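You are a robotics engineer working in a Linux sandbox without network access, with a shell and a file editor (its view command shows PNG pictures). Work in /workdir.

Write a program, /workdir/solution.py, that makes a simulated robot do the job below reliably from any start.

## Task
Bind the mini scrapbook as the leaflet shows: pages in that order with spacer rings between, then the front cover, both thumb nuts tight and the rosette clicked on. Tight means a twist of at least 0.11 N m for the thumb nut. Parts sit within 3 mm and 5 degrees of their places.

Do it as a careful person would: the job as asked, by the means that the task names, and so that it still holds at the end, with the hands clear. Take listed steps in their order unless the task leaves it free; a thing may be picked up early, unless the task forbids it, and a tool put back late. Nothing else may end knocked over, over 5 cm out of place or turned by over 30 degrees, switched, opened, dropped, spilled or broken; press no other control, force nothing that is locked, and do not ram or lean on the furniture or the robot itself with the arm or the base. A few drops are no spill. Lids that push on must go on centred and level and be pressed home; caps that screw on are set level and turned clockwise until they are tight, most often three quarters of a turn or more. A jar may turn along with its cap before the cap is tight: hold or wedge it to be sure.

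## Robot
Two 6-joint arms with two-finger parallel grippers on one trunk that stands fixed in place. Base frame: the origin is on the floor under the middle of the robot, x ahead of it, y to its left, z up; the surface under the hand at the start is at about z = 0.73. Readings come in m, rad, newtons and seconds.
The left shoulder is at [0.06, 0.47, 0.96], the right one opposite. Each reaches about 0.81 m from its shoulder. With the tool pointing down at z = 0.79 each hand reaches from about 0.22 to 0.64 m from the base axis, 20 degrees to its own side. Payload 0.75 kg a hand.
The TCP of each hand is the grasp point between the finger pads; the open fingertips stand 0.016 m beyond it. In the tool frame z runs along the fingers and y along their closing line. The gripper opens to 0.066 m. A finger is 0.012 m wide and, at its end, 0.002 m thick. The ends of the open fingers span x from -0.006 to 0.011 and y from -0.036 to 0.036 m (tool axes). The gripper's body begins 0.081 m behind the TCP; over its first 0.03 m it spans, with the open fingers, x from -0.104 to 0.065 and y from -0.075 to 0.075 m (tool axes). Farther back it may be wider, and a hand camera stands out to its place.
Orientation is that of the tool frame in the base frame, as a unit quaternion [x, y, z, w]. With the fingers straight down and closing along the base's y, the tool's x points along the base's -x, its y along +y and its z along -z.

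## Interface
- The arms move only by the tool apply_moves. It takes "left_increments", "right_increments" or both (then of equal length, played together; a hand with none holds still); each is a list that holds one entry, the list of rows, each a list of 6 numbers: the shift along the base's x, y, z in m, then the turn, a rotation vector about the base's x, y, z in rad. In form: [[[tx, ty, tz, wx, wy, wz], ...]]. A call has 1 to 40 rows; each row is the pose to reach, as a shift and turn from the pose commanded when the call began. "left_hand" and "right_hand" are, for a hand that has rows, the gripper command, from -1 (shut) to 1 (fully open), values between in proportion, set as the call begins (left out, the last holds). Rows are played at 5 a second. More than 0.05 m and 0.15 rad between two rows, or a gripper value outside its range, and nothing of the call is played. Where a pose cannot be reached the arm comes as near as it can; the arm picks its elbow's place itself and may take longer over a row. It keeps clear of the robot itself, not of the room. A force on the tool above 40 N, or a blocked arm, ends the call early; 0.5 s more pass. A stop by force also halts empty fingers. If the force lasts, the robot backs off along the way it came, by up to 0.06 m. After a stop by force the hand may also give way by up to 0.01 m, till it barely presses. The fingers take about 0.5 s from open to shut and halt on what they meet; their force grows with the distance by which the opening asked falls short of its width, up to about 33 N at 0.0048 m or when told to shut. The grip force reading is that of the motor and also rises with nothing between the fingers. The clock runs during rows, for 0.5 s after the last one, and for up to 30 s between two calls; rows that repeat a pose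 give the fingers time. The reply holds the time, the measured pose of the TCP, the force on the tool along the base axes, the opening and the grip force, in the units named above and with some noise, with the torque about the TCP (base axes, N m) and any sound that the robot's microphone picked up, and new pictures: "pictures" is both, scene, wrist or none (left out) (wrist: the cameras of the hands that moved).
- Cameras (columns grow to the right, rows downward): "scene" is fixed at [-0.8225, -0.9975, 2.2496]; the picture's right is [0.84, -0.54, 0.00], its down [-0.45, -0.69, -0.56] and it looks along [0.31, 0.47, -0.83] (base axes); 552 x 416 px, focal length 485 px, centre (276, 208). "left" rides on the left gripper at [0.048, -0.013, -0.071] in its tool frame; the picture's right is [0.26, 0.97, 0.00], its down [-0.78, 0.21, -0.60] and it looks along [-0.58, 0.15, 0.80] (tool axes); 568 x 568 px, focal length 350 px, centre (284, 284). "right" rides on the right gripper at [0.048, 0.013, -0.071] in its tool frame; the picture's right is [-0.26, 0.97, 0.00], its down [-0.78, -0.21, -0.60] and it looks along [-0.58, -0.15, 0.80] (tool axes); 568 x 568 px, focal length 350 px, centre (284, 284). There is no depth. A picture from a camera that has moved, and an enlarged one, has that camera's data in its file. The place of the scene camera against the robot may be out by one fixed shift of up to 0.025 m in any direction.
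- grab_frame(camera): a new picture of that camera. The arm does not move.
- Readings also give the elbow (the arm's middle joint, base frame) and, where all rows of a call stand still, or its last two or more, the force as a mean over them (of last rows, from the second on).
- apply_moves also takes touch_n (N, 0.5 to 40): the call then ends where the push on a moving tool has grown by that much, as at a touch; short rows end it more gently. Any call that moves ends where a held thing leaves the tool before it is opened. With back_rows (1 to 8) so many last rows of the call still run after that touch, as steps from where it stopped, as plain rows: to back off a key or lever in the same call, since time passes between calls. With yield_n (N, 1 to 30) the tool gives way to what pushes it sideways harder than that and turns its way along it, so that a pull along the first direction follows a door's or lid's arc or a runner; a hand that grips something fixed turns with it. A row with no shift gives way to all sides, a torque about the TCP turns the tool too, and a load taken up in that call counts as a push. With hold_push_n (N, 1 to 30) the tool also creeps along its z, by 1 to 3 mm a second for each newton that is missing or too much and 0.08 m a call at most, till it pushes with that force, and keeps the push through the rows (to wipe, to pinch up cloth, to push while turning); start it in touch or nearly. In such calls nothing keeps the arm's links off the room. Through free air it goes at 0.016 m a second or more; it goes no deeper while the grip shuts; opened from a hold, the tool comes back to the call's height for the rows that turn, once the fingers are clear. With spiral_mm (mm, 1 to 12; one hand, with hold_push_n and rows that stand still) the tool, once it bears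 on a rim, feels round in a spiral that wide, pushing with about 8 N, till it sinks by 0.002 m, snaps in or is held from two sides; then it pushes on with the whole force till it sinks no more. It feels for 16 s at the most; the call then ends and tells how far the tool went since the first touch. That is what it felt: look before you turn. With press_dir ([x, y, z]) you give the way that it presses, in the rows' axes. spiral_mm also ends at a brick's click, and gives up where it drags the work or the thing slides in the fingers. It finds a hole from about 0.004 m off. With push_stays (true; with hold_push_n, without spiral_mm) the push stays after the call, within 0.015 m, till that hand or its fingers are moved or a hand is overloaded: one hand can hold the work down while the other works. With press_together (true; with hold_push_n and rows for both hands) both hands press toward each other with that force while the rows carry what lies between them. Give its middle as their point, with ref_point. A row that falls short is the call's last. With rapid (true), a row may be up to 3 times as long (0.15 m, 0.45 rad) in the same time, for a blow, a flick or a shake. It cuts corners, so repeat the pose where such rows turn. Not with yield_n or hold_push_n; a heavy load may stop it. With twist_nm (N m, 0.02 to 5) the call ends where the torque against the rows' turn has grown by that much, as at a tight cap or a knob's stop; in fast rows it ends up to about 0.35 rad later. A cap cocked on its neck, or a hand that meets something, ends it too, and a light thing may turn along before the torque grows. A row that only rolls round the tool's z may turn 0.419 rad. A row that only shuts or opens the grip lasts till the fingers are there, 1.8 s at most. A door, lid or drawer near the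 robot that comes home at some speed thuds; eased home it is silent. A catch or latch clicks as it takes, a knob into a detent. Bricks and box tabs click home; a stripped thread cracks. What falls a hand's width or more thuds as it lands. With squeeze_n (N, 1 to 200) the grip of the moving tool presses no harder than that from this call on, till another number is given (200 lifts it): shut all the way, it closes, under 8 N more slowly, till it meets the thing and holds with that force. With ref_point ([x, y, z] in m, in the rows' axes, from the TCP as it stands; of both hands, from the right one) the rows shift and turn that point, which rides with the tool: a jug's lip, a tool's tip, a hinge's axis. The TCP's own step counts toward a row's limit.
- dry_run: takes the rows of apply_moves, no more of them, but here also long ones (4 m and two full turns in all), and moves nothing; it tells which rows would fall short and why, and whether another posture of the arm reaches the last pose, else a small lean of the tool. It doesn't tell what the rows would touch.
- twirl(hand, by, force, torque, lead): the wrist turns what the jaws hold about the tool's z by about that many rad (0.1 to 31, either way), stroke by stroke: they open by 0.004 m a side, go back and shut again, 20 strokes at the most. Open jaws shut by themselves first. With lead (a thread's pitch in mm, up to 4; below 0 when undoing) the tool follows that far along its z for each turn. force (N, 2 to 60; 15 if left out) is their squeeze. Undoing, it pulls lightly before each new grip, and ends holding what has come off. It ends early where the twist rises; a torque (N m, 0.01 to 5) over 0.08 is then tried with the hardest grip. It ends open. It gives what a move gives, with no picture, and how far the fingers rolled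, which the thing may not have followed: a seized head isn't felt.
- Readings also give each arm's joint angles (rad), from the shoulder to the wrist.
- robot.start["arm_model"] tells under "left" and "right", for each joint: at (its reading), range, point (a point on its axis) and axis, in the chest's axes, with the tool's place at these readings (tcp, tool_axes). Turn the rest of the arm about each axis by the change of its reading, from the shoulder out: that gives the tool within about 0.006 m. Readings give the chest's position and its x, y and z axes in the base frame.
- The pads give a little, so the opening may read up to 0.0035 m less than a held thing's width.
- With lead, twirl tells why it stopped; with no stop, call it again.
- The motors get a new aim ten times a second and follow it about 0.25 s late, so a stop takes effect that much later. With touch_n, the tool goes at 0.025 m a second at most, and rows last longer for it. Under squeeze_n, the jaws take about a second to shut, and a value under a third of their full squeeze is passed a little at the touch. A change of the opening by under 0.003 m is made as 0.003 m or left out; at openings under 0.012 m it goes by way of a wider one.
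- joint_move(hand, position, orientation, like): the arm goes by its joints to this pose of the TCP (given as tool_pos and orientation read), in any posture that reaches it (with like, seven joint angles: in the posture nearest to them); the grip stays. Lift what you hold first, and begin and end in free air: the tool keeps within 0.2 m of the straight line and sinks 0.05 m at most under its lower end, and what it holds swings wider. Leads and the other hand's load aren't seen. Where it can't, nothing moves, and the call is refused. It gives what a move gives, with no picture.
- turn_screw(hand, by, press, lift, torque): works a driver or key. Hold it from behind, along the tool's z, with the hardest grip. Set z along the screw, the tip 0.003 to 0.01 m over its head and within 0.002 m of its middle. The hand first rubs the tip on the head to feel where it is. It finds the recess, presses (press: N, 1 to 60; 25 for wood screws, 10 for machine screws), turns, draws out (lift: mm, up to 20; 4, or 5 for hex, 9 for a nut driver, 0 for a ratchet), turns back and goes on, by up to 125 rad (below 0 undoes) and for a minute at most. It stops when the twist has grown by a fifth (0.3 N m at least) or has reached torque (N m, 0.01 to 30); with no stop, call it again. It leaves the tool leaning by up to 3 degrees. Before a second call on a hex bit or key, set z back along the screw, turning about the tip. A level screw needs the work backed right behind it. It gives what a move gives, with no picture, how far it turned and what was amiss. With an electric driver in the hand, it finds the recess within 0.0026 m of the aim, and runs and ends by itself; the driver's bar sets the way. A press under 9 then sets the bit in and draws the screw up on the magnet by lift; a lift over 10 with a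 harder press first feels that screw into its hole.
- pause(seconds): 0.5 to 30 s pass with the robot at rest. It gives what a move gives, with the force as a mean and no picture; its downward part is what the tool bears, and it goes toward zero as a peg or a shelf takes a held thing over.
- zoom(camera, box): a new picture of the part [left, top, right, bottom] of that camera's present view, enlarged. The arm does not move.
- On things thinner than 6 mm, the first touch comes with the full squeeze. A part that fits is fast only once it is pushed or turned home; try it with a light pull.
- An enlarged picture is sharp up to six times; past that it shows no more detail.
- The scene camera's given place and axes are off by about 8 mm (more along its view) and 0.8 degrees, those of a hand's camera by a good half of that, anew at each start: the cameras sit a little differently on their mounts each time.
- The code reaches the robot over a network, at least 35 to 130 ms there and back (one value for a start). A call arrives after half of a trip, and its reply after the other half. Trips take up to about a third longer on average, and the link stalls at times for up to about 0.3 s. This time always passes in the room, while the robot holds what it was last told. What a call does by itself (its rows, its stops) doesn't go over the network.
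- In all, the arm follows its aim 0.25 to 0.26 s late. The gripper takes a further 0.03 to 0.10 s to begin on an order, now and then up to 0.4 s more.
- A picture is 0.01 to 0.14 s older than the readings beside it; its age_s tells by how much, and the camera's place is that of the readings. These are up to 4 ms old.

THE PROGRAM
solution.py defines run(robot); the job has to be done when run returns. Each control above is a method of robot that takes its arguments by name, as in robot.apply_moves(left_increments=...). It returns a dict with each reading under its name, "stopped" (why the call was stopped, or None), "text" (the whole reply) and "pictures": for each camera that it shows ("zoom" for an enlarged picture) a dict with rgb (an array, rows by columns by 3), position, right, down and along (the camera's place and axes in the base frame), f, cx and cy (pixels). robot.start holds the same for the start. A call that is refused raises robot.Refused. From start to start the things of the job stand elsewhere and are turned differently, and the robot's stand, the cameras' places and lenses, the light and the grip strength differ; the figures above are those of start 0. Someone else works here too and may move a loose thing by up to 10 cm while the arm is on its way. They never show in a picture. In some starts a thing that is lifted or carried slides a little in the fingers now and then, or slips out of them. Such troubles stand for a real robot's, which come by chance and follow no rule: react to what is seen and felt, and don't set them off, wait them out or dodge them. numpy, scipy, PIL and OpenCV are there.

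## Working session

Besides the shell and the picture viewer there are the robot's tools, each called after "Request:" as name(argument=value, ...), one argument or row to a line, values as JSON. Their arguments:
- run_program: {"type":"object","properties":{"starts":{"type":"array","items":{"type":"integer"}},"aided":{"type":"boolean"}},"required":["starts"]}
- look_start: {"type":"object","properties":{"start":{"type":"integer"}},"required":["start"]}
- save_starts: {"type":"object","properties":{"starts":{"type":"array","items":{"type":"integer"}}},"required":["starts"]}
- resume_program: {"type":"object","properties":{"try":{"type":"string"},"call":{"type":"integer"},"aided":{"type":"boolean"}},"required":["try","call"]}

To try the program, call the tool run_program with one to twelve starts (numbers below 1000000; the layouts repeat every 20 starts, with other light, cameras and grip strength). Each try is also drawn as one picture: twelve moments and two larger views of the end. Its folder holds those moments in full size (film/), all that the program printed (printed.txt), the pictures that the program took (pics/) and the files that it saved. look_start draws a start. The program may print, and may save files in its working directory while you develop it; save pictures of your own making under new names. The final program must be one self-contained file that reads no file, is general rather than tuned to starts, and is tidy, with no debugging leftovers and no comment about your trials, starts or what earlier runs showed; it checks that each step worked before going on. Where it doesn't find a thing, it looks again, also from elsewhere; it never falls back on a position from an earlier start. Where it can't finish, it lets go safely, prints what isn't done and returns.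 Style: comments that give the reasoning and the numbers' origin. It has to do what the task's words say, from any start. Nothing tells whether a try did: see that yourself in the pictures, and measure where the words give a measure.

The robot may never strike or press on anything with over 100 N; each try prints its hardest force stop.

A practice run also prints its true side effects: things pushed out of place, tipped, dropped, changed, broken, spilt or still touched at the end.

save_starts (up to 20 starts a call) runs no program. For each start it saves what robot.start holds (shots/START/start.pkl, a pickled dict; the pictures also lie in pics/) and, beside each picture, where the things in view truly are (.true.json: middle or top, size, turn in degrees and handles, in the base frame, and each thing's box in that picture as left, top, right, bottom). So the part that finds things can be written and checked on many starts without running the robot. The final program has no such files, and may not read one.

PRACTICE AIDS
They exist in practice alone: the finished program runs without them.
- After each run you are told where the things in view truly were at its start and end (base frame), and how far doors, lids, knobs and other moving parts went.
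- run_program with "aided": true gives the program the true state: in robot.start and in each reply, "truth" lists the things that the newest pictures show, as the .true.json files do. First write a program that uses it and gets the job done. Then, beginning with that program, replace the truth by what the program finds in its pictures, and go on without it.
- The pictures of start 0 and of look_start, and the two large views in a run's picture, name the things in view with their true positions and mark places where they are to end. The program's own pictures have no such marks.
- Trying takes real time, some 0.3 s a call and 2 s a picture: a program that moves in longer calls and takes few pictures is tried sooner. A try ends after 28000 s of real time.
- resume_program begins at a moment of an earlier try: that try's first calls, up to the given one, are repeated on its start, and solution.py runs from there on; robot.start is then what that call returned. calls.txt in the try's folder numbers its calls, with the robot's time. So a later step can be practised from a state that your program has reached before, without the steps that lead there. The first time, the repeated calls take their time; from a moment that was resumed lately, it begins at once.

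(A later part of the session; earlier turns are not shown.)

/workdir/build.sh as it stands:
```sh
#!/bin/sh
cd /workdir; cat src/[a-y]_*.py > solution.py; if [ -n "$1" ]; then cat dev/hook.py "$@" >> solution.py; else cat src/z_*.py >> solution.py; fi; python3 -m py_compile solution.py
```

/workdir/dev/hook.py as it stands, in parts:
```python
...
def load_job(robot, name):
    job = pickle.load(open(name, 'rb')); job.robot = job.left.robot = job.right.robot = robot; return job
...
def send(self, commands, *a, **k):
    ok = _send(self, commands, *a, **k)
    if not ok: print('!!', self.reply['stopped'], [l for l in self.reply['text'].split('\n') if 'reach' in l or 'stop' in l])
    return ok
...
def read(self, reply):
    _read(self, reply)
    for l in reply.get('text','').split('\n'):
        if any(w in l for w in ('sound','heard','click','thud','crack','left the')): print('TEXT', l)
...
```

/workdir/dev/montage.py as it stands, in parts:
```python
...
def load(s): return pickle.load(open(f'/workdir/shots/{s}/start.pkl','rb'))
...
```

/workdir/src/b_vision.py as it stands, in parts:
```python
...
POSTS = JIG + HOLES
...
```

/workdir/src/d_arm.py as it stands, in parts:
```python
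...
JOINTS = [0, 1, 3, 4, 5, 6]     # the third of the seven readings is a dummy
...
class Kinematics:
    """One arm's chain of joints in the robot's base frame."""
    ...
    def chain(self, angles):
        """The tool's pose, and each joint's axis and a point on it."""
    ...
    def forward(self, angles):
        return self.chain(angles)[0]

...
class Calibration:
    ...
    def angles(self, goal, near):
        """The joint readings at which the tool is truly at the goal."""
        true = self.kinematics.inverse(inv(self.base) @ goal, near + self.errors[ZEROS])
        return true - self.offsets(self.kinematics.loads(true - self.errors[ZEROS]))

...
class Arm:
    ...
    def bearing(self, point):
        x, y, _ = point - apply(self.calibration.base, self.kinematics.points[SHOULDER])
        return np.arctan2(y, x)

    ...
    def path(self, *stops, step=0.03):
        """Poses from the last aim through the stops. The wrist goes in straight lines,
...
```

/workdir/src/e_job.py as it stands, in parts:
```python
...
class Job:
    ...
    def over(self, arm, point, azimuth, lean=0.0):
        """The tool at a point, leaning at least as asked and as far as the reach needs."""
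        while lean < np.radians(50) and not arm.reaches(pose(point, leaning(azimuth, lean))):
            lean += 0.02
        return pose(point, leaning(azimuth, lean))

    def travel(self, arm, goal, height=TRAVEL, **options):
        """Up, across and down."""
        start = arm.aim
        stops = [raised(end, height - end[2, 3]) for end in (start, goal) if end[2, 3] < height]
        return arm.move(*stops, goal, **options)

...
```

```bash
cd /workdir; cat > dev/t10.py <<'E'
import pickle,numpy as np,sys
sys.path.insert(0,'/workdir'); from solution import *
np.set_printoptions(precision=1, suppress=True, linewidth=220)
D,kd=pickle.load(open('runs/012_start0/D.pkl','rb')); K=Kinematics.__new__(Kinematics); K.__dict__.update(kd)
q0=D[0]['q']
for j in range(5):
    print('joint',j)
    for d in D:
        if d['j']!=j: continue
        tool,ax,pt=K.chain(d['q']); J=np.c_[np.cross(ax,tool[:3,3]-pt),ax]
        tau=J@np.r_[d['F'],d['M']]
        print('c %6.1f q %6.1f e %6.1f tau %6.2f'%((d['c'][j]-q0[j])*1e3,(d['q'][j]-q0[j])*1e3,(d['c'][j]-d['q'][j])*1e3,tau[j]), '| q',(d['q']-q0)*1e3)
E
python3 dev/t10.py > dev/o.txt; sed -n '1,81p' dev/o.txt | cut -c1-42 > /tmp/a; sed -n '82,162p' dev/o.txt | cut -c1-42 > /tmp/b; sed -n '163,243p' dev/o.txt | cut -c1-42 > /tmp/c;  sed -n '244,324p' dev/o.txt | cut -c1-42 > /tmp/d; sed -n '325,405p' dev/o.txt | cut -c1-42 > /tmp/e; paste /tmp/a /tmp/b /tmp/c /tmp/d /tmp/e | sed 's/ \+/ /g; s/tau/t/g; s/ |//g'; sed -n '82,162p' dev/o.txt | awk 'NR%4==0' | cut -c40-
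```

```text
joint 0	joint 1	joint 2	joint 3	joint 4
c 11.7 q 0.0 e 11.7 t -0.07 q 	c 19.1 q 12.7 e 6.4 t 1.33 q 	c -19.6 q -6.6 e -13.0 t 3.53 q 	c -27.0 q 3.1 e -30.1 t 0.01 q 	c -7.0 q 6.5 e -13.6 t -0.45 q 
c 12.7 q 1.2 e 11.5 t -0.31 q 	c 22.1 q 11.5 e 10.6 t -1.62 q 	c -18.6 q -6.5 e -12.1 t 1.04 q 	c -26.0 q 3.2 e -29.1 t -0.01 q 	c -6.0 q 6.0 e -12.1 t -0.31 q 
c 13.7 q 2.5 e 11.2 t 0.50 q 	c 25.1 q 10.9 e 14.2 t 0.09 q 	c -17.6 q -8.9 e -8.7 t 0.76 q 	c -25.0 q 5.6 e -30.5 t -0.09 q 	c -5.0 q 5.8 e -10.9 t -0.07 q 
c 14.7 q 2.5 e 12.2 t 0.12 q 	c 28.1 q 12.1 e 16.0 t -0.70 q 	c -16.6 q -5.0 e -11.6 t -1.89 q 	c -24.0 q 5.5 e -29.5 t -0.17 q 	c -4.0 q 3.3 e -7.4 t -1.48 q 
c 15.7 q 4.3 e 11.5 t -0.29 q 	c 31.1 q 15.9 e 15.2 t 0.92 q 	c -15.6 q -3.9 e -11.8 t -2.36 q 	c -23.0 q 5.2 e -28.2 t -0.16 q 	c -3.0 q 2.9 e -5.9 t -0.97 q 
c 16.7 q 4.9 e 11.9 t -0.12 q 	c 34.1 q 18.1 e 16.0 t 0.40 q 	c -14.6 q -5.5 e -9.1 t -1.66 q 	c -22.0 q 5.2 e -27.2 t -0.11 q 	c -2.0 q 2.2 e -4.2 t -1.02 q 
c 17.7 q 5.0 e 12.7 t 0.39 q 	c 37.1 q 19.0 e 18.1 t -0.75 q 	c -13.6 q -4.5 e -9.1 t -2.02 q 	c -21.0 q 5.3 e -26.2 t 0.08 q 	c -1.0 q 11.4 e -12.5 t 2.04 q 
c 18.7 q 7.3 e 11.4 t -0.16 q 	c 40.1 q 24.1 e 16.0 t 0.12 q 	c -12.6 q -2.8 e -9.8 t -1.74 q 	c -20.0 q 5.2 e -25.2 t -0.07 q 	c -0.0 q 12.6 e -12.6 t 2.04 q 
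c 19.7 q 7.9 e 11.9 t -0.30 q 	c 43.1 q 25.3 e 17.8 t -1.69 q 	c -11.6 q 5.5 e -17.1 t -2.50 q 	c -19.0 q 5.3 e -24.3 t -0.15 q 	c 1.0 q 13.3 e -12.3 t -0.01 q 
c 20.7 q 8.7 e 12.1 t -0.04 q 	c 46.1 q 25.6 e 20.5 t -2.22 q 	c -10.6 q 7.1 e -17.8 t -1.95 q 	c -18.0 q 5.3 e -23.2 t -0.23 q 	c 2.0 q 13.3 e -11.3 t 0.24 q 
c 21.7 q 9.4 e 12.4 t -0.13 q 	c 49.1 q 29.4 e 19.7 t 0.26 q 	c -9.6 q 2.8 e -12.4 t 1.46 q 	c -17.0 q 14.3 e -31.3 t 0.03 q 	c 3.0 q 13.3 e -10.3 t -0.06 q 
c 22.7 q 9.6 e 13.1 t 0.03 q 	c 52.1 q 34.5 e 17.6 t 0.44 q 	c -8.6 q 3.4 e -12.0 t 1.35 q 	c -16.0 q 19.6 e -35.6 t 0.08 q 	c 4.0 q 13.3 e -9.3 t -0.02 q 
c 23.7 q 10.6 e 13.1 t -0.43 q 	c 55.1 q 37.4 e 17.6 t 0.73 q 	c -7.6 q 3.4 e -11.0 t 0.91 q 	c -15.0 q 19.7 e -34.7 t 0.11 q 	c 5.0 q 13.5 e -8.5 t 0.07 q 
c 24.7 q 12.1 e 12.6 t -0.09 q 	c 58.1 q 37.8 e 20.3 t -2.40 q 	c -6.6 q 3.5 e -10.1 t 0.16 q 	c -14.0 q 19.7 e -33.7 t 0.03 q 	c 6.0 q 10.4 e -4.4 t -1.42 q 
c 25.7 q 12.4 e 13.4 t -0.11 q 	c 61.1 q 39.6 e 21.5 t -1.13 q 	c -5.6 q 4.1 e -9.7 t 0.55 q 	c -13.0 q 19.7 e -32.7 t 0.05 q 	c 7.0 q 11.1 e -4.1 t -0.67 q 
c 26.7 q 13.3 e 13.5 t -0.16 q 	c 64.1 q 50.2 e 13.9 t 0.95 q 	c -4.6 q 8.2 e -12.9 t -2.28 q 	c -12.0 q 19.8 e -31.7 t 0.12 q 	c 8.0 q 24.3 e -16.3 t 1.95 q 
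c 27.7 q 15.2 e 12.5 t -0.07 q 	c 67.1 q 50.1 e 17.0 t -0.21 q 	c -3.6 q 5.4 e -9.1 t 4.11 q 	c -11.0 q 20.3 e -31.2 t -0.08 q 	c 9.0 q 19.9 e -11.0 t 0.07 q 
c 28.7 q 15.4 e 13.4 t -0.05 q 	c 70.1 q 49.9 e 20.2 t -1.90 q 	c -2.6 q 5.0 e -7.6 t 1.66 q 	c -10.0 q 20.2 e -30.2 t -0.05 q 	c 10.0 q 19.9 e -10.0 t 0.43 q 
c 29.7 q 16.7 e 13.0 t -0.28 q 	c 73.1 q 53.5 e 19.6 t -2.19 q 	c -1.6 q 5.1 e -6.7 t 1.43 q 	c -9.0 q 21.8 e -30.8 t 0.13 q 	c 11.0 q 19.9 e -9.0 t 0.33 q 
c 30.7 q 16.9 e 13.9 t -0.22 q 	c 76.1 q 60.1 e 16.0 t 0.88 q 	c -0.6 q 5.1 e -5.8 t -1.14 q 	c -8.0 q 21.8 e -29.8 t 0.03 q 	c 12.0 q 20.1 e -8.2 t 0.50 q 
c 31.7 q 18.8 e 12.9 t -0.21 q 	c 79.1 q 60.9 e 18.2 t -0.06 q 	c 0.4 q 2.3 e -1.9 t -1.47 q 	c -7.0 q 21.8 e -28.8 t -0.02 q 	c 13.0 q 18.2 e -5.2 t -1.43 q 
c 32.7 q 21.1 e 11.7 t -0.08 q 	c 82.1 q 62.4 e 19.7 t -1.84 q 	c 1.4 q 7.6 e -6.2 t -2.29 q 	c -6.0 q 21.9 e -27.9 t -0.08 q 	c 14.0 q 17.5 e -3.5 t -1.20 q 
c 31.7 q 21.2 e 10.5 t 0.54 q 	c 79.1 q 63.1 e 16.0 t -0.79 q 	c 0.4 q 5.5 e -5.1 t -2.24 q 	c -7.0 q 21.9 e -28.8 t -0.06 q 	c 13.0 q 20.1 e -7.2 t -1.12 q 
c 30.7 q 21.5 e 9.3 t -0.07 q 	c 76.1 q 62.7 e 13.4 t -0.25 q 	c -0.6 q 6.6 e -7.2 t 1.55 q 	c -8.0 q 21.8 e -29.8 t -0.13 q 	c 12.0 q 19.5 e -7.5 t -1.18 q 
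c 29.7 q 21.3 e 8.4 t 0.31 q 	c 73.1 q 63.8 e 9.3 t -0.35 q 	c -1.6 q 6.1 e -7.7 t 2.10 q 	c -9.0 q 21.7 e -30.7 t -0.21 q 	c 11.0 q 19.5 e -8.5 t 0.59 q 
c 28.7 q 21.5 e 7.3 t 0.22 q 	c 70.1 q 63.3 e 6.8 t 0.51 q 	c -2.6 q 5.6 e -8.3 t 1.89 q 	c -10.0 q 21.6 e -31.6 t -0.14 q 	c 10.0 q 19.5 e -9.5 t 0.48 q 
c 27.7 q 21.3 e 6.4 t 0.04 q 	c 67.1 q 63.2 e 3.9 t -0.87 q 	c -3.6 q 7.1 e -10.7 t 3.79 q 	c -11.0 q 21.6 e -32.6 t -0.08 q 	c 9.0 q 19.7 e -10.7 t 0.35 q 
c 26.7 q 19.7 e 7.0 t 0.44 q 	c 64.1 q 63.2 e 0.9 t 0.67 q 	c -4.6 q 5.1 e -9.7 t 3.24 q 	c -12.0 q 21.6 e -33.6 t 0.01 q 	c 8.0 q 21.8 e -13.8 t 2.13 q 
c 25.7 q 17.6 e 8.2 t 0.19 q 	c 61.1 q 63.3 e -2.2 t 0.28 q 	c -5.6 q 1.3 e -6.9 t 4.01 q 	c -13.0 q 22.0 e -35.0 t -0.02 q 	c 7.0 q 19.3 e -12.4 t 2.09 q 
c 24.7 q 17.7 e 7.1 t 0.41 q 	c 58.1 q 62.7 e -4.6 t 0.04 q 	c -6.6 q 3.1 e -9.8 t 2.67 q 	c -14.0 q 22.1 e -36.0 t 0.14 q 	c 6.0 q 20.2 e -14.2 t 1.96 q 
c 23.7 q 15.9 e 7.8 t 0.06 q 	c 55.1 q 62.6 e -7.5 t 0.56 q 	c -7.6 q 2.1 e -9.7 t 2.17 q 	c -15.0 q 22.1 e -37.1 t 0.13 q 	c 5.0 q 20.7 e -15.7 t 1.67 q 
c 22.7 q 14.6 e 8.2 t 0.32 q 	c 52.1 q 62.7 e -10.6 t 2.21 q 	c -8.6 q 1.1 e -9.7 t 2.23 q 	c -16.0 q 15.1 e -31.0 t -0.01 q 	c 4.0 q 21.1 e -17.2 t 1.68 q 
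c 21.7 q 14.6 e 7.2 t 0.25 q 	c 49.1 q 63.3 e -14.2 t 2.50 q 	c -9.6 q 2.8 e -12.4 t 3.67 q 	c -17.0 q 15.1 e -32.1 t -0.07 q 	c 3.0 q 21.8 e -18.8 t 1.41 q 
c 20.7 q 13.1 e 7.6 t 0.16 q 	c 46.1 q 62.6 e -16.5 t -0.17 q 	c -10.6 q 1.2 e -11.8 t 4.17 q 	c -18.0 q 15.1 e -33.0 t 0.14 q 	c 2.0 q 14.5 e -12.6 t -0.49 q 
c 19.7 q 12.7 e 7.0 t 0.31 q 	c 43.1 q 62.0 e -18.9 t 2.19 q 	c -11.6 q -0.5 e -11.1 t 3.05 q 	c -19.0 q 15.1 e -34.1 t -0.10 q 	c 1.0 q 14.3 e -13.3 t -0.37 q 
c 18.7 q 10.0 e 8.8 t 0.27 q 	c 40.1 q 62.2 e -22.1 t 1.47 q 	c -12.6 q -2.5 e -10.1 t 2.60 q 	c -20.0 q 15.2 e -35.1 t 0.07 q 	c -0.0 q 16.6 e -16.7 t -0.43 q 
c 17.7 q 10.0 e 7.8 t 0.31 q 	c 37.1 q 61.1 e -24.0 t 1.71 q 	c -13.6 q -2.8 e -10.8 t 0.67 q 	c -21.0 q 15.2 e -36.1 t -0.13 q 	c -1.0 q 16.4 e -17.4 t -0.47 q 
c 16.7 q 9.0 e 7.7 t 0.30 q 	c 34.1 q 61.6 e -27.5 t 3.00 q 	c -14.6 q -6.0 e -8.6 t 3.99 q 	c -22.0 q 7.5 e -29.5 t -0.05 q 	c -2.0 q 16.2 e -18.2 t -0.31 q 
c 15.7 q 7.6 e 8.1 t 0.35 q 	c 31.1 q 61.2 e -30.1 t 2.40 q 	c -15.6 q -3.5 e -12.2 t -1.59 q 	c -23.0 q 7.5 e -30.5 t 0.09 q 	c -3.0 q 16.0 e -19.0 t 0.34 q 
c 14.7 q 7.1 e 7.6 t 0.61 q 	c 28.1 q 59.0 e -30.9 t 2.85 q 	c -16.6 q -4.2 e -12.4 t 0.96 q 	c -24.0 q 7.4 e -31.4 t 0.06 q 	c -4.0 q 16.2 e -20.2 t 0.74 q 
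c 13.7 q 5.2 e 8.6 t 0.24 q 	c 25.1 q 54.8 e -29.7 t 1.16 q 	c -17.6 q -4.0 e -13.7 t 2.18 q 	c -25.0 q 7.4 e -32.4 t -0.05 q 	c -5.0 q 12.9 e -17.9 t 1.88 q 
c 12.7 q 5.0 e 7.7 t 0.63 q 	c 22.1 q 53.6 e -31.5 t 2.10 q 	c -18.6 q -4.1 e -14.6 t 0.88 q 	c -26.0 q 7.4 e -33.4 t 0.11 q 	c -6.0 q 7.3 e -13.4 t -0.47 q 
c 11.7 q 3.2 e 8.6 t 0.50 q 	c 19.1 q 51.0 e -31.9 t 2.80 q 	c -19.6 q -4.5 e -15.1 t 1.70 q 	c -27.0 q 7.4 e -34.4 t -0.05 q 	c -7.0 q 7.3 e -14.4 t -0.42 q 
c 10.7 q 1.6 e 9.1 t 0.46 q 	c 16.1 q 52.1 e -36.0 t 3.67 q 	c -20.6 q -5.0 e -15.6 t 1.63 q 	c -28.0 q 0.4 e -28.4 t 0.19 q 	c -8.0 q 7.1 e -15.1 t -1.09 q 
c 9.7 q 1.1 e 8.6 t 0.01 q 	c 13.1 q 41.9 e -28.8 t 1.22 q 	c -21.6 q -6.1 e -15.5 t 1.79 q 	c -29.0 q 0.5 e -29.5 t 0.01 q 	c -9.0 q 6.4 e -15.5 t -0.88 q 
c 8.7 q -0.1 e 8.9 t 0.42 q 	c 10.1 q 41.5 e -31.4 t 2.41 q 	c -22.6 q -9.2 e -13.4 t 4.14 q 	c -30.0 q 0.5 e -30.5 t -0.11 q 	c -10.0 q 6.0 e -16.0 t 0.63 q 
c 7.7 q -0.3 e 8.0 t -0.65 q 	c 7.1 q 37.5 e -30.4 t 1.31 q 	c -23.6 q -7.7 e -15.9 t 0.98 q 	c -31.0 q 0.5 e -31.5 t -0.06 q 	c -11.0 q 6.6 e -17.7 t 0.78 q 
c 6.7 q -0.3 e 7.0 t -0.37 q 	c 4.1 q 34.3 e -30.2 t 1.88 q 	c -24.6 q -8.2 e -16.5 t 0.81 q 	c -32.0 q 0.5 e -32.5 t -0.08 q 	c -12.0 q 6.6 e -18.7 t 0.86 q 
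c 5.7 q -0.3 e 6.0 t 0.19 q 	c 1.1 q 29.5 e -28.4 t 1.73 q 	c -25.6 q -8.2 e -17.5 t 0.58 q 	c -33.0 q 0.4 e -33.4 t -0.08 q 	c -13.0 q 6.6 e -19.7 t -0.78 q 
c 4.7 q -1.3 e 6.0 t 0.33 q 	c -1.9 q 29.4 e -31.3 t 2.21 q 	c -26.6 q -9.1 e -17.5 t 2.08 q 	c -34.0 q -4.7 e -29.2 t 0.02 q 	c -14.0 q -3.4 e -10.7 t -1.70 q 
c 3.7 q -1.5 e 5.3 t 0.61 q 	c -4.9 q 25.1 e -30.0 t 1.32 q 	c -27.6 q -9.8 e -17.8 t -0.59 q 	c -35.0 q -4.6 e -30.4 t -0.07 q 	c -15.0 q -4.1 e -11.0 t -1.40 q 
c 2.7 q -2.6 e 5.3 t 0.32 q 	c -7.9 q 24.9 e -32.8 t 2.40 q 	c -28.6 q -9.7 e -18.9 t -0.27 q 	c -36.0 q -4.6 e -31.4 t -0.12 q 	c -16.0 q -5.0 e -11.1 t -1.37 q 
c 1.7 q -3.7 e 5.4 t 0.71 q 	c -10.9 q 18.1 e -29.0 t 0.52 q 	c -29.6 q -12.1 e -17.5 t 2.92 q 	c -37.0 q -4.0 e -33.0 t -0.02 q 	c -17.0 q -1.8 e -15.2 t -1.32 q 
c 0.7 q -5.7 e 6.4 t 0.83 q 	c -13.9 q 13.6 e -27.5 t -0.12 q 	c -30.6 q -10.3 e -20.3 t 2.55 q 	c -38.0 q -4.0 e -34.0 t -0.05 q 	c -18.0 q -1.8 e -16.2 t 0.53 q 
c -0.3 q -5.7 e 5.5 t -0.24 q 	c -16.9 q 12.9 e -29.8 t 1.05 q 	c -31.6 q -11.1 e -20.5 t 2.61 q 	c -39.0 q -4.0 e -35.0 t -0.03 q 	c -19.0 q -5.0 e -14.1 t 0.68 q 
c -1.3 q -7.2 e 5.9 t 0.48 q 	c -19.9 q 11.1 e -31.0 t 1.79 q 	c -32.6 q -13.9 e -18.7 t 3.37 q 	c -40.0 q -4.0 e -35.9 t 0.16 q 	c -20.0 q -4.5 e -15.5 t 0.69 q 
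c -2.3 q -8.2 e 5.9 t 0.02 q 	c -22.9 q 8.1 e -31.0 t 1.94 q 	c -33.6 q -14.3 e -19.3 t 3.58 q 	c -41.0 q -12.1 e -28.9 t -0.08 q 	c -21.0 q -11.2 e -9.9 t -1.44 q 
c -3.3 q -9.2 e 5.9 t -0.14 q 	c -25.9 q 7.3 e -33.2 t 2.48 q 	c -34.6 q -15.7 e -18.9 t 3.82 q 	c -42.0 q -12.2 e -29.8 t -0.08 q 	c -22.0 q -11.6 e -10.4 t -1.31 q 
c -4.3 q -9.3 e 5.1 t 0.32 q 	c -28.9 q -1.9 e -27.0 t 0.36 q 	c -35.6 q -18.6 e -17.0 t 3.64 q 	c -43.0 q -12.2 e -30.7 t -0.12 q 	c -23.0 q -12.3 e -10.7 t -1.13 q 
c -5.3 q -9.5 e 4.2 t 0.21 q 	c -31.9 q -2.2 e -29.7 t 1.86 q 	c -36.6 q -19.4 e -17.2 t -1.51 q 	c -44.0 q -12.3 e -31.7 t -0.07 q 	c -24.0 q -12.3 e -11.7 t 0.34 q 
c -6.3 q -12.0 e 5.7 t 0.41 q 	c -34.9 q -1.5 e -33.4 t 1.35 q 	c -37.6 q -17.8 e -19.8 t -1.70 q 	c -45.0 q -12.3 e -32.7 t 0.05 q 	c -25.0 q -12.1 e -12.9 t 0.47 q 
c -7.3 q -13.9 e 6.6 t 0.22 q 	c -37.9 q -7.3 e -30.6 t 1.70 q 	c -38.6 q -17.7 e -20.9 t 1.80 q 	c -46.0 q -12.2 e -33.8 t 0.08 q 	c -26.0 q -11.7 e -14.4 t 0.25 q 
c -6.3 q -14.2 e 7.9 t 0.20 q 	c -34.9 q -8.5 e -26.4 t -0.74 q 	c -37.6 q -18.3 e -19.3 t 1.22 q 	c -45.0 q -12.2 e -32.8 t -0.02 q 	c -25.0 q -11.7 e -13.4 t 0.24 q 
c -5.3 q -14.0 e 8.8 t -0.46 q 	c -31.9 q -8.2 e -23.7 t 1.10 q 	c -36.6 q -18.8 e -17.9 t 0.96 q 	c -44.0 q -12.1 e -31.8 t 0.01 q 	c -24.0 q -11.2 e -12.8 t 0.12 q 
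c -4.3 q -14.0 e 9.8 t 0.05 q 	c -28.9 q -9.6 e -19.3 t 0.16 q 	c -35.6 q -18.1 e -17.5 t -1.16 q 	c -43.0 q -12.1 e -30.8 t -0.15 q 	c -23.0 q -11.4 e -11.6 t -1.05 q 
c -3.3 q -13.9 e 10.6 t 0.16 q 	c -25.9 q -9.7 e -16.2 t -1.40 q 	c -34.6 q -17.2 e -17.4 t -2.59 q 	c -42.0 q -12.1 e -29.8 t 0.12 q 	c -22.0 q -11.9 e -10.1 t -0.88 q 
c -2.3 q -12.6 e 10.3 t -0.42 q 	c -22.9 q -10.4 e -12.5 t 1.65 q 	c -33.6 q -16.6 e -17.1 t -0.03 q 	c -41.0 q -12.1 e -28.8 t 0.15 q 	c -21.0 q -12.4 e -8.7 t -0.68 q 
c -1.3 q -12.5 e 11.2 t -0.55 q 	c -19.9 q -10.4 e -9.5 t -0.07 q 	c -32.6 q -19.4 e -13.2 t -0.75 q 	c -40.0 q -12.1 e -27.8 t 0.02 q 	c -20.0 q -12.8 e -7.2 t -1.61 q 
c -0.3 q -10.9 e 10.6 t -0.12 q 	c -16.9 q -9.7 e -7.2 t 0.39 q 	c -31.6 q -18.3 e -13.3 t -0.95 q 	c -39.0 q -12.1 e -26.9 t 0.03 q 	c -19.0 q -11.7 e -7.4 t -0.47 q 
c 0.7 q -10.9 e 11.6 t -0.28 q 	c -13.9 q -10.4 e -3.5 t -0.43 q 	c -30.6 q -18.2 e -12.4 t -1.57 q 	c -38.0 q -12.1 e -25.9 t 0.09 q 	c -18.0 q -10.9 e -7.2 t -0.40 q 
c 1.7 q -8.6 e 10.3 t -0.50 q 	c -10.9 q -11.3 e 0.4 t 0.80 q 	c -29.6 q -14.8 e -14.8 t 0.54 q 	c -37.0 q -12.1 e -24.9 t 0.05 q 	c -17.0 q -11.1 e -5.9 t -0.89 q 
c 2.7 q -7.0 e 9.7 t -0.04 q 	c -7.9 q -11.3 e 3.4 t 0.22 q 	c -28.6 q -14.8 e -13.8 t 1.69 q 	c -36.0 q -14.4 e -21.6 t -0.07 q 	c -16.0 q -11.6 e -4.5 t -1.00 q 
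c 3.7 q -6.8 e 10.6 t -0.12 q 	c -4.9 q -10.5 e 5.6 t -1.11 q 	c -27.6 q -14.0 e -13.6 t -0.95 q 	c -35.0 q -14.4 e -20.6 t -0.12 q 	c -15.0 q -13.2 e -1.8 t -1.19 q 
c 4.7 q -6.4 e 11.2 t -0.15 q 	c -1.9 q -11.2 e 9.3 t 1.15 q 	c -26.6 q -17.0 e -9.7 t -1.64 q 	c -34.0 q -1.9 e -32.1 t -0.07 q 	c -14.0 q -7.4 e -6.6 t -0.49 q 
c 5.7 q -5.7 e 11.5 t -0.21 q 	c 1.1 q -10.8 e 11.9 t -0.63 q 	c -25.6 q -16.1 e -9.6 t -2.16 q 	c -33.0 q -1.8 e -31.2 t 0.06 q 	c -13.0 q -7.9 e -5.2 t -0.53 q 
c 6.7 q -4.6 e 11.4 t 0.11 q 	c 4.1 q -10.9 e 15.0 t -1.05 q 	c -24.6 q -14.3 e -10.3 t -2.07 q 	c -32.0 q -1.8 e -30.1 t -0.02 q 	c -12.0 q -7.9 e -4.2 t -0.28 q 
c 7.7 q -4.4 e 12.1 t -0.03 q 	c 7.1 q -9.4 e 16.5 t -1.40 q 	c -23.6 q -16.5 e -7.1 t -2.36 q 	c -31.0 q -1.8 e -29.1 t 0.00 q 	c -11.0 q -7.9 e -3.2 t -0.46 q 
c 8.7 q -3.4 e 12.1 t 0.14 q 	c 10.1 q -6.1 e 16.2 t -1.49 q 	c -22.6 q -15.2 e -7.4 t -1.72 q 	c -30.0 q -1.8 e -28.1 t -0.07 q 	c -10.0 q -8.1 e -2.0 t -1.09 q 
c 9.7 q -2.2 e 12.0 t -0.35 q 	c 13.1 q -3.3 e 16.4 t -2.24 q 	c -21.6 q -7.5 e -14.1 t -2.66 q 	c -29.0 q -1.8 e -27.2 t 0.02 q 	c -9.0 q -8.6 e -0.5 t -1.13 q 
c 10.7 q -1.7 e 12.4 t -0.21 q 	c 16.1 q 1.9 e 14.2 t 0.64 q 	c -20.6 q -8.6 e -12.0 t -2.61 q 	c -28.0 q -2.7 e -25.2 t 0.08 q 	c -8.0 q 4.4 e -12.5 t 2.16 q 
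 q [-0.8 10.9  0.5  5.7 -5.8 -4.7]
 q [-0.7 19.  -0.8  3.9 -1.6 -4.6]
 q [ 1.3 29.4  2.1  7.3 -3.6 -2.5]
 q [ 1.3 39.6  3.7  2.4 -9.9 -2.6]
 q [ 1.  53.5 -2.4  1.4 -4.8 -3.2]
 q [ 1.7 63.1 -0.   0.3 -4.1 -1.5]
 q [ 1.9 63.2  0.4 -0.4 -5.   3.5]
 q [ 1.5 62.6  1.5  1.4  0.4  2.5]
 q [ 0.9 62.  -1.4  5.7 -0.7 -3.1]
 q [ 0.7 61.2 -5.8  3.9  9.1 -3.2]
 q [ 0.8 51.  -4.6  5.   5.3 -4.5]
 q [ 0.8 37.5 -9.   0.4  2.9 -0.5]
 q [ 0.7 25.1 -9.5  4.1  6.5  0.1]
 q [  1.5  12.9 -12.6  -1.2   7.8   3.6]
 q [  1.8  -1.9 -10.9   0.3   1.6   3.2]
 q [ 1.5 -8.5 -9.3  4.4  1.9 -1.6]
 q [  2.2 -10.4  -7.   -0.1   6.2   2.6]
 q [  2.2 -11.3  -6.7   1.2   2.6   1.7]
 q [  2.4 -10.8  -7.2  -1.3   3.    3.2]
 q [  1.5  -3.3 -10.2   3.1   2.2  -0.2]
```

```bash
cd /workdir; cat > dev/x3.py <<'E'
def run(robot):
    job = load_job(robot, '/workdir/runs/011_start0/job.pkl'); L, R = job.left, job.right
    A=L; p=POSTS[0]+[0,0,.1]
    job.travel(A, job.over(A,p,A.bearing(p)-.2,np.radians(20)))
    D=[]
    def rec(j,mode): D.append(dict(j=j,mode=mode,c=A.command.copy(),q=A.angles.copy(),F=A.force.copy(),M=np.array(A.reply['left_moment']),t=A.reply['time_s'],stopped=A.reply['stopped']))
    def step(j,d,mode,**o):
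        c=A.command.copy(); c[j]+=d
        if mode=='jm':
            T=A.kinematics.forward(c); like=np.zeros(7); like[JOINTS]=c
            try: A.read(robot.joint_move(hand='left',position=T[:3,3].tolist(),orientation=Rotation.from_matrix(T[:3,:3]).as_quat().tolist(),like=like.tolist())); A.command=c
            except robot.Refused as e: print('refused',e)
        else: A.send([c],**o)
        rec(j,mode)
    for mode,o in (('yield',dict(yield_n=30)),('touch',dict(touch_n=40)),('rapid',dict(rapid=True)),('jm',{})):
        for j,d,n in ((3,.001,10),(3,-.001,10),(1,.003,10),(1,-.03,2),(1,.03,1)):
            for _ in range(n): step(j,d,mode,**o)
        print(mode, A.reply['text'].split('chest axes')[-1], A.reply['text'][:100])
    pickle.dump((D,A.kinematics.__dict__),open('D.pkl','wb'))
    np.set_printoptions(precision=1)
    for d in D: print(d['mode'],d['j'],'%.1f'%d['t'],(d['c']-D[0]['q'])*1e3,(d['q']-D[0]['q'])*1e3,d['F'],d['stopped'])
E
./build.sh dev/x3.py
```

```text
(no output)
```

Request:
resume_program(
  try="011_start0",
  call=39,
  aided=true,
)

```text
start 0: the program ran to its end; ended at 165 s after 133 calls; force stops 0; side effects: none; picture: runs/013_start0/film.png
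truly, at the start (base frame, m): photo page middle [0.433, -0.22, 0.759], turned -90.0 degrees; spacer ring middle [0.333, 0.3, 0.757], turned -90.0 degrees; spacer ring middle [0.333, -0.34, 0.757], turned -90.0 degrees; photo page middle [0.533, 0.17, 0.759], turned -90.0 degrees; spacer ring middle [0.383, 0.3, 0.757], turned -90.0 degrees; spacer ring middle [0.383, -0.34, 0.757], turned -90.0 degrees; photo page middle [0.333, -0.22, 0.759], turned -90.0 degrees; spacer ring middle [0.433, -0.34, 0.757], turned -90.0 degrees; photo page middle [0.333, 0.17, 0.759], turned -90.0 degrees; spacer ring middle [0.483, -0.34, 0.757], turned -90.0 degrees; photo page middle [0.533, -0.22, 0.759], turned -90.0 degrees; spacer ring middle [0.533, -0.34, 0.757], turned -90.0 degrees; front cover middle [0.433, 0.17, 0.758], turned -90.0 degrees; thumb nut middle [0.358, 0.045, 0.753], turned 90.0 degrees; thumb nut middle [0.34, -0.013, 0.753], turned 114.0 degrees; snap rosette middle [0.358, -0.082, 0.757], turned 90.0 degrees
truly, at the end (base frame, m): photo page middle [0.433, -0.22, 0.759], turned -90.0 degrees; spacer ring middle [0.333, -0.34, 0.757], turned -90.0 degrees; photo page middle [0.533, 0.17, 0.759], turned -90.0 degrees; spacer ring middle [0.383, -0.34, 0.757], turned -90.0 degrees; photo page middle [0.333, -0.22, 0.759], turned -90.0 degrees; spacer ring middle [0.433, -0.34, 0.757], turned -90.0 degrees; photo page middle [0.333, 0.17, 0.759], turned -90.0 degrees; spacer ring middle [0.483, -0.34, 0.757], turned -90.0 degrees; photo page middle [0.533, -0.22, 0.759], turned -90.0 degrees; spacer ring middle [0.533, -0.34, 0.757], turned -90.0 degrees; front cover middle [0.433, 0.17, 0.758], turned -90.0 degrees; snap rosette middle [0.358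, -0.082, 0.757], turned 90.0 degrees; back cover middle [0.478, -0.025, 0.778], turned -90.0 degrees; binding board middle [0.433, -0.02, 0.744], turned -90.0 degrees; mini scrapbook leaflet middle [0.743, -0.128, 0.863], turned -82.0 degrees; pink baby t-shirt middle [0.66, -0.566, 0.752], its own corners (two of the hem, then the upper outer ends) [[0.707, -0.593, 0.732], [0.647, -0.623, 0.732], [0.612, -0.595, 0.731], [0.738, -0.499, 0.731]], the middle of its top edge [0.631, -0.573, 0.76], 28% lying open
7.6 [ 12.   16.2 -19.8 -16.3  -9.5  24.3] [ 10.8  26.7 -12.6 -18.2  -9.1  26.4] [-0.9  0.2  1.9] None
jm 3 148.4 [ 12.   16.2 -19.8 -17.3  -9.5  24.3] [ 10.9  26.8 -12.  -18.2  -9.8  26.4] [-0.7  1.5  1.4] None
jm 3 149.2 [ 12.   16.2 -19.8 -18.3  -9.5  24.3] [ 11.   26.3 -11.  -18.2 -10.2  26.4] [-0.9  1.   1.5] None
jm 3 150.0 [ 12.   16.2 -19.8 -19.3  -9.5  24.3] [ 11.   26.4 -10.9 -18.1 -10.4  26.3] [-4.1  4.4  2.2] None
jm 3 150.8 [ 12.   16.2 -19.8 -20.3  -9.5  24.3] [ 11.   26.4 -10.9 -18.1 -10.4  26.3] [-4.1  4.2  1.4] None
jm 3 151.6 [ 12.   16.2 -19.8 -21.3  -9.5  24.3] [ 11.   26.6 -10.8 -18.1 -10.7  26.3] [-4.8  3.   1.8] None
jm 3 152.4 [ 12.   16.2 -19.8 -22.3  -9.5  24.3] [ 10.9  27.2 -12.4 -19.2  -7.1  22.5] [-8.5  8.1  1.6] None
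jm 3 153.2 [ 12.   16.2 -19.8 -23.3  -9.5  24.3] [ 10.8  27.5 -12.9 -19.2  -6.9  22.4] [-8.5  7.9  1.8] None
jm 3 153.9 [ 12.   16.2 -19.8 -24.3  -9.5  24.3] [ 10.8  28.  -13.9 -19.2  -6.4  22.5] [-7.6  8.4  1.1] None
jm 3 154.8 [ 12.   16.2 -19.8 -25.3  -9.5  24.3] [ 10.9  28.3 -14.4 -19.3  -6.2  22.7] [-7.8  6.1  1. ] None
jm 1 155.6 [ 12.   19.2 -19.8 -25.3  -9.5  24.3] [ 11.4  27.9 -13.5 -24.8  -7.6  24.1] [ 0.5 -1.1  2.2] None
jm 1 156.3 [ 12.   22.2 -19.8 -25.3  -9.5  24.3] [ 11.1  29.6 -15.6 -25.3  -9.1  24. ] [ 1.3 -0.6  2.7] None
jm 1 157.1 [ 12.   25.2 -19.8 -25.3  -9.5  24.3] [ 10.5  31.7 -14.1 -26.  -10.2  20.8] [-3.6  4.6  2.9] None
jm 1 157.9 [ 12.   28.2 -19.8 -25.3  -9.5  24.3] [ 10.7  32.3 -13.5 -26.3 -11.2  22.1] [-0.1  0.2  3.9] None
jm 1 158.7 [ 12.   31.2 -19.8 -25.3  -9.5  24.3] [ 10.9  34.6 -14.5 -26.  -12.7  21. ] [ 2.3 -1.6  3. ] None
jm 1 159.6 [ 12.   34.2 -19.8 -25.3  -9.5  24.3] [ 10.8  42.2 -13.4 -26.3  -6.7  22. ] [-7.9  9.6  1.1] None
jm 1 160.4 [ 12.   37.2 -19.8 -25.3  -9.5  24.3] [ 10.7  42.3 -11.9 -26.4  -8.2  22.9] [-3.3  4.7  3.8] None
jm 1 161.2 [ 12.   40.2 -19.8 -25.3  -9.5  24.3] [ 11.2  43.6 -10.6 -27.  -12.6  23.4] [-1.4  1.4  2.9] None
jm 1 162.0 [ 12.   43.2 -19.8 -25.3  -9.5  24.3] [ 11.2  45.9 -12.2 -27.8 -15.5  25.4] [ 2.8 -1.3  4.4] None
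jm 1 162.8 [ 12.   46.2 -19.8 -25.3  -9.5  24.3] [ 10.9  55.  -11.8 -29.   -5.8  25.1] [-7.7  8.2  2.9] None
jm 1 163.6 [ 12.   16.2 -19.8 -25.3  -9.5  24.3] [ 11.7  55.  -12.1 -31.9  -5.1  27.4] [-1.5  2.4 -4. ] None
jm 1 164.4 [ 12.  -13.8 -19.8 -25.3  -9.5  24.3] [ 12.1  36.1 -11.6 -27.   -8.8  26.5] [ 8.  -7.7 -4.3] None
jm 1 165.3 [ 12.   16.2 -19.8 -25.3  -9.5  24.3] [ 11.6  35.8 -12.  -26.6  -8.2  24.9] [-3.2  3.8 -1. ] None
```

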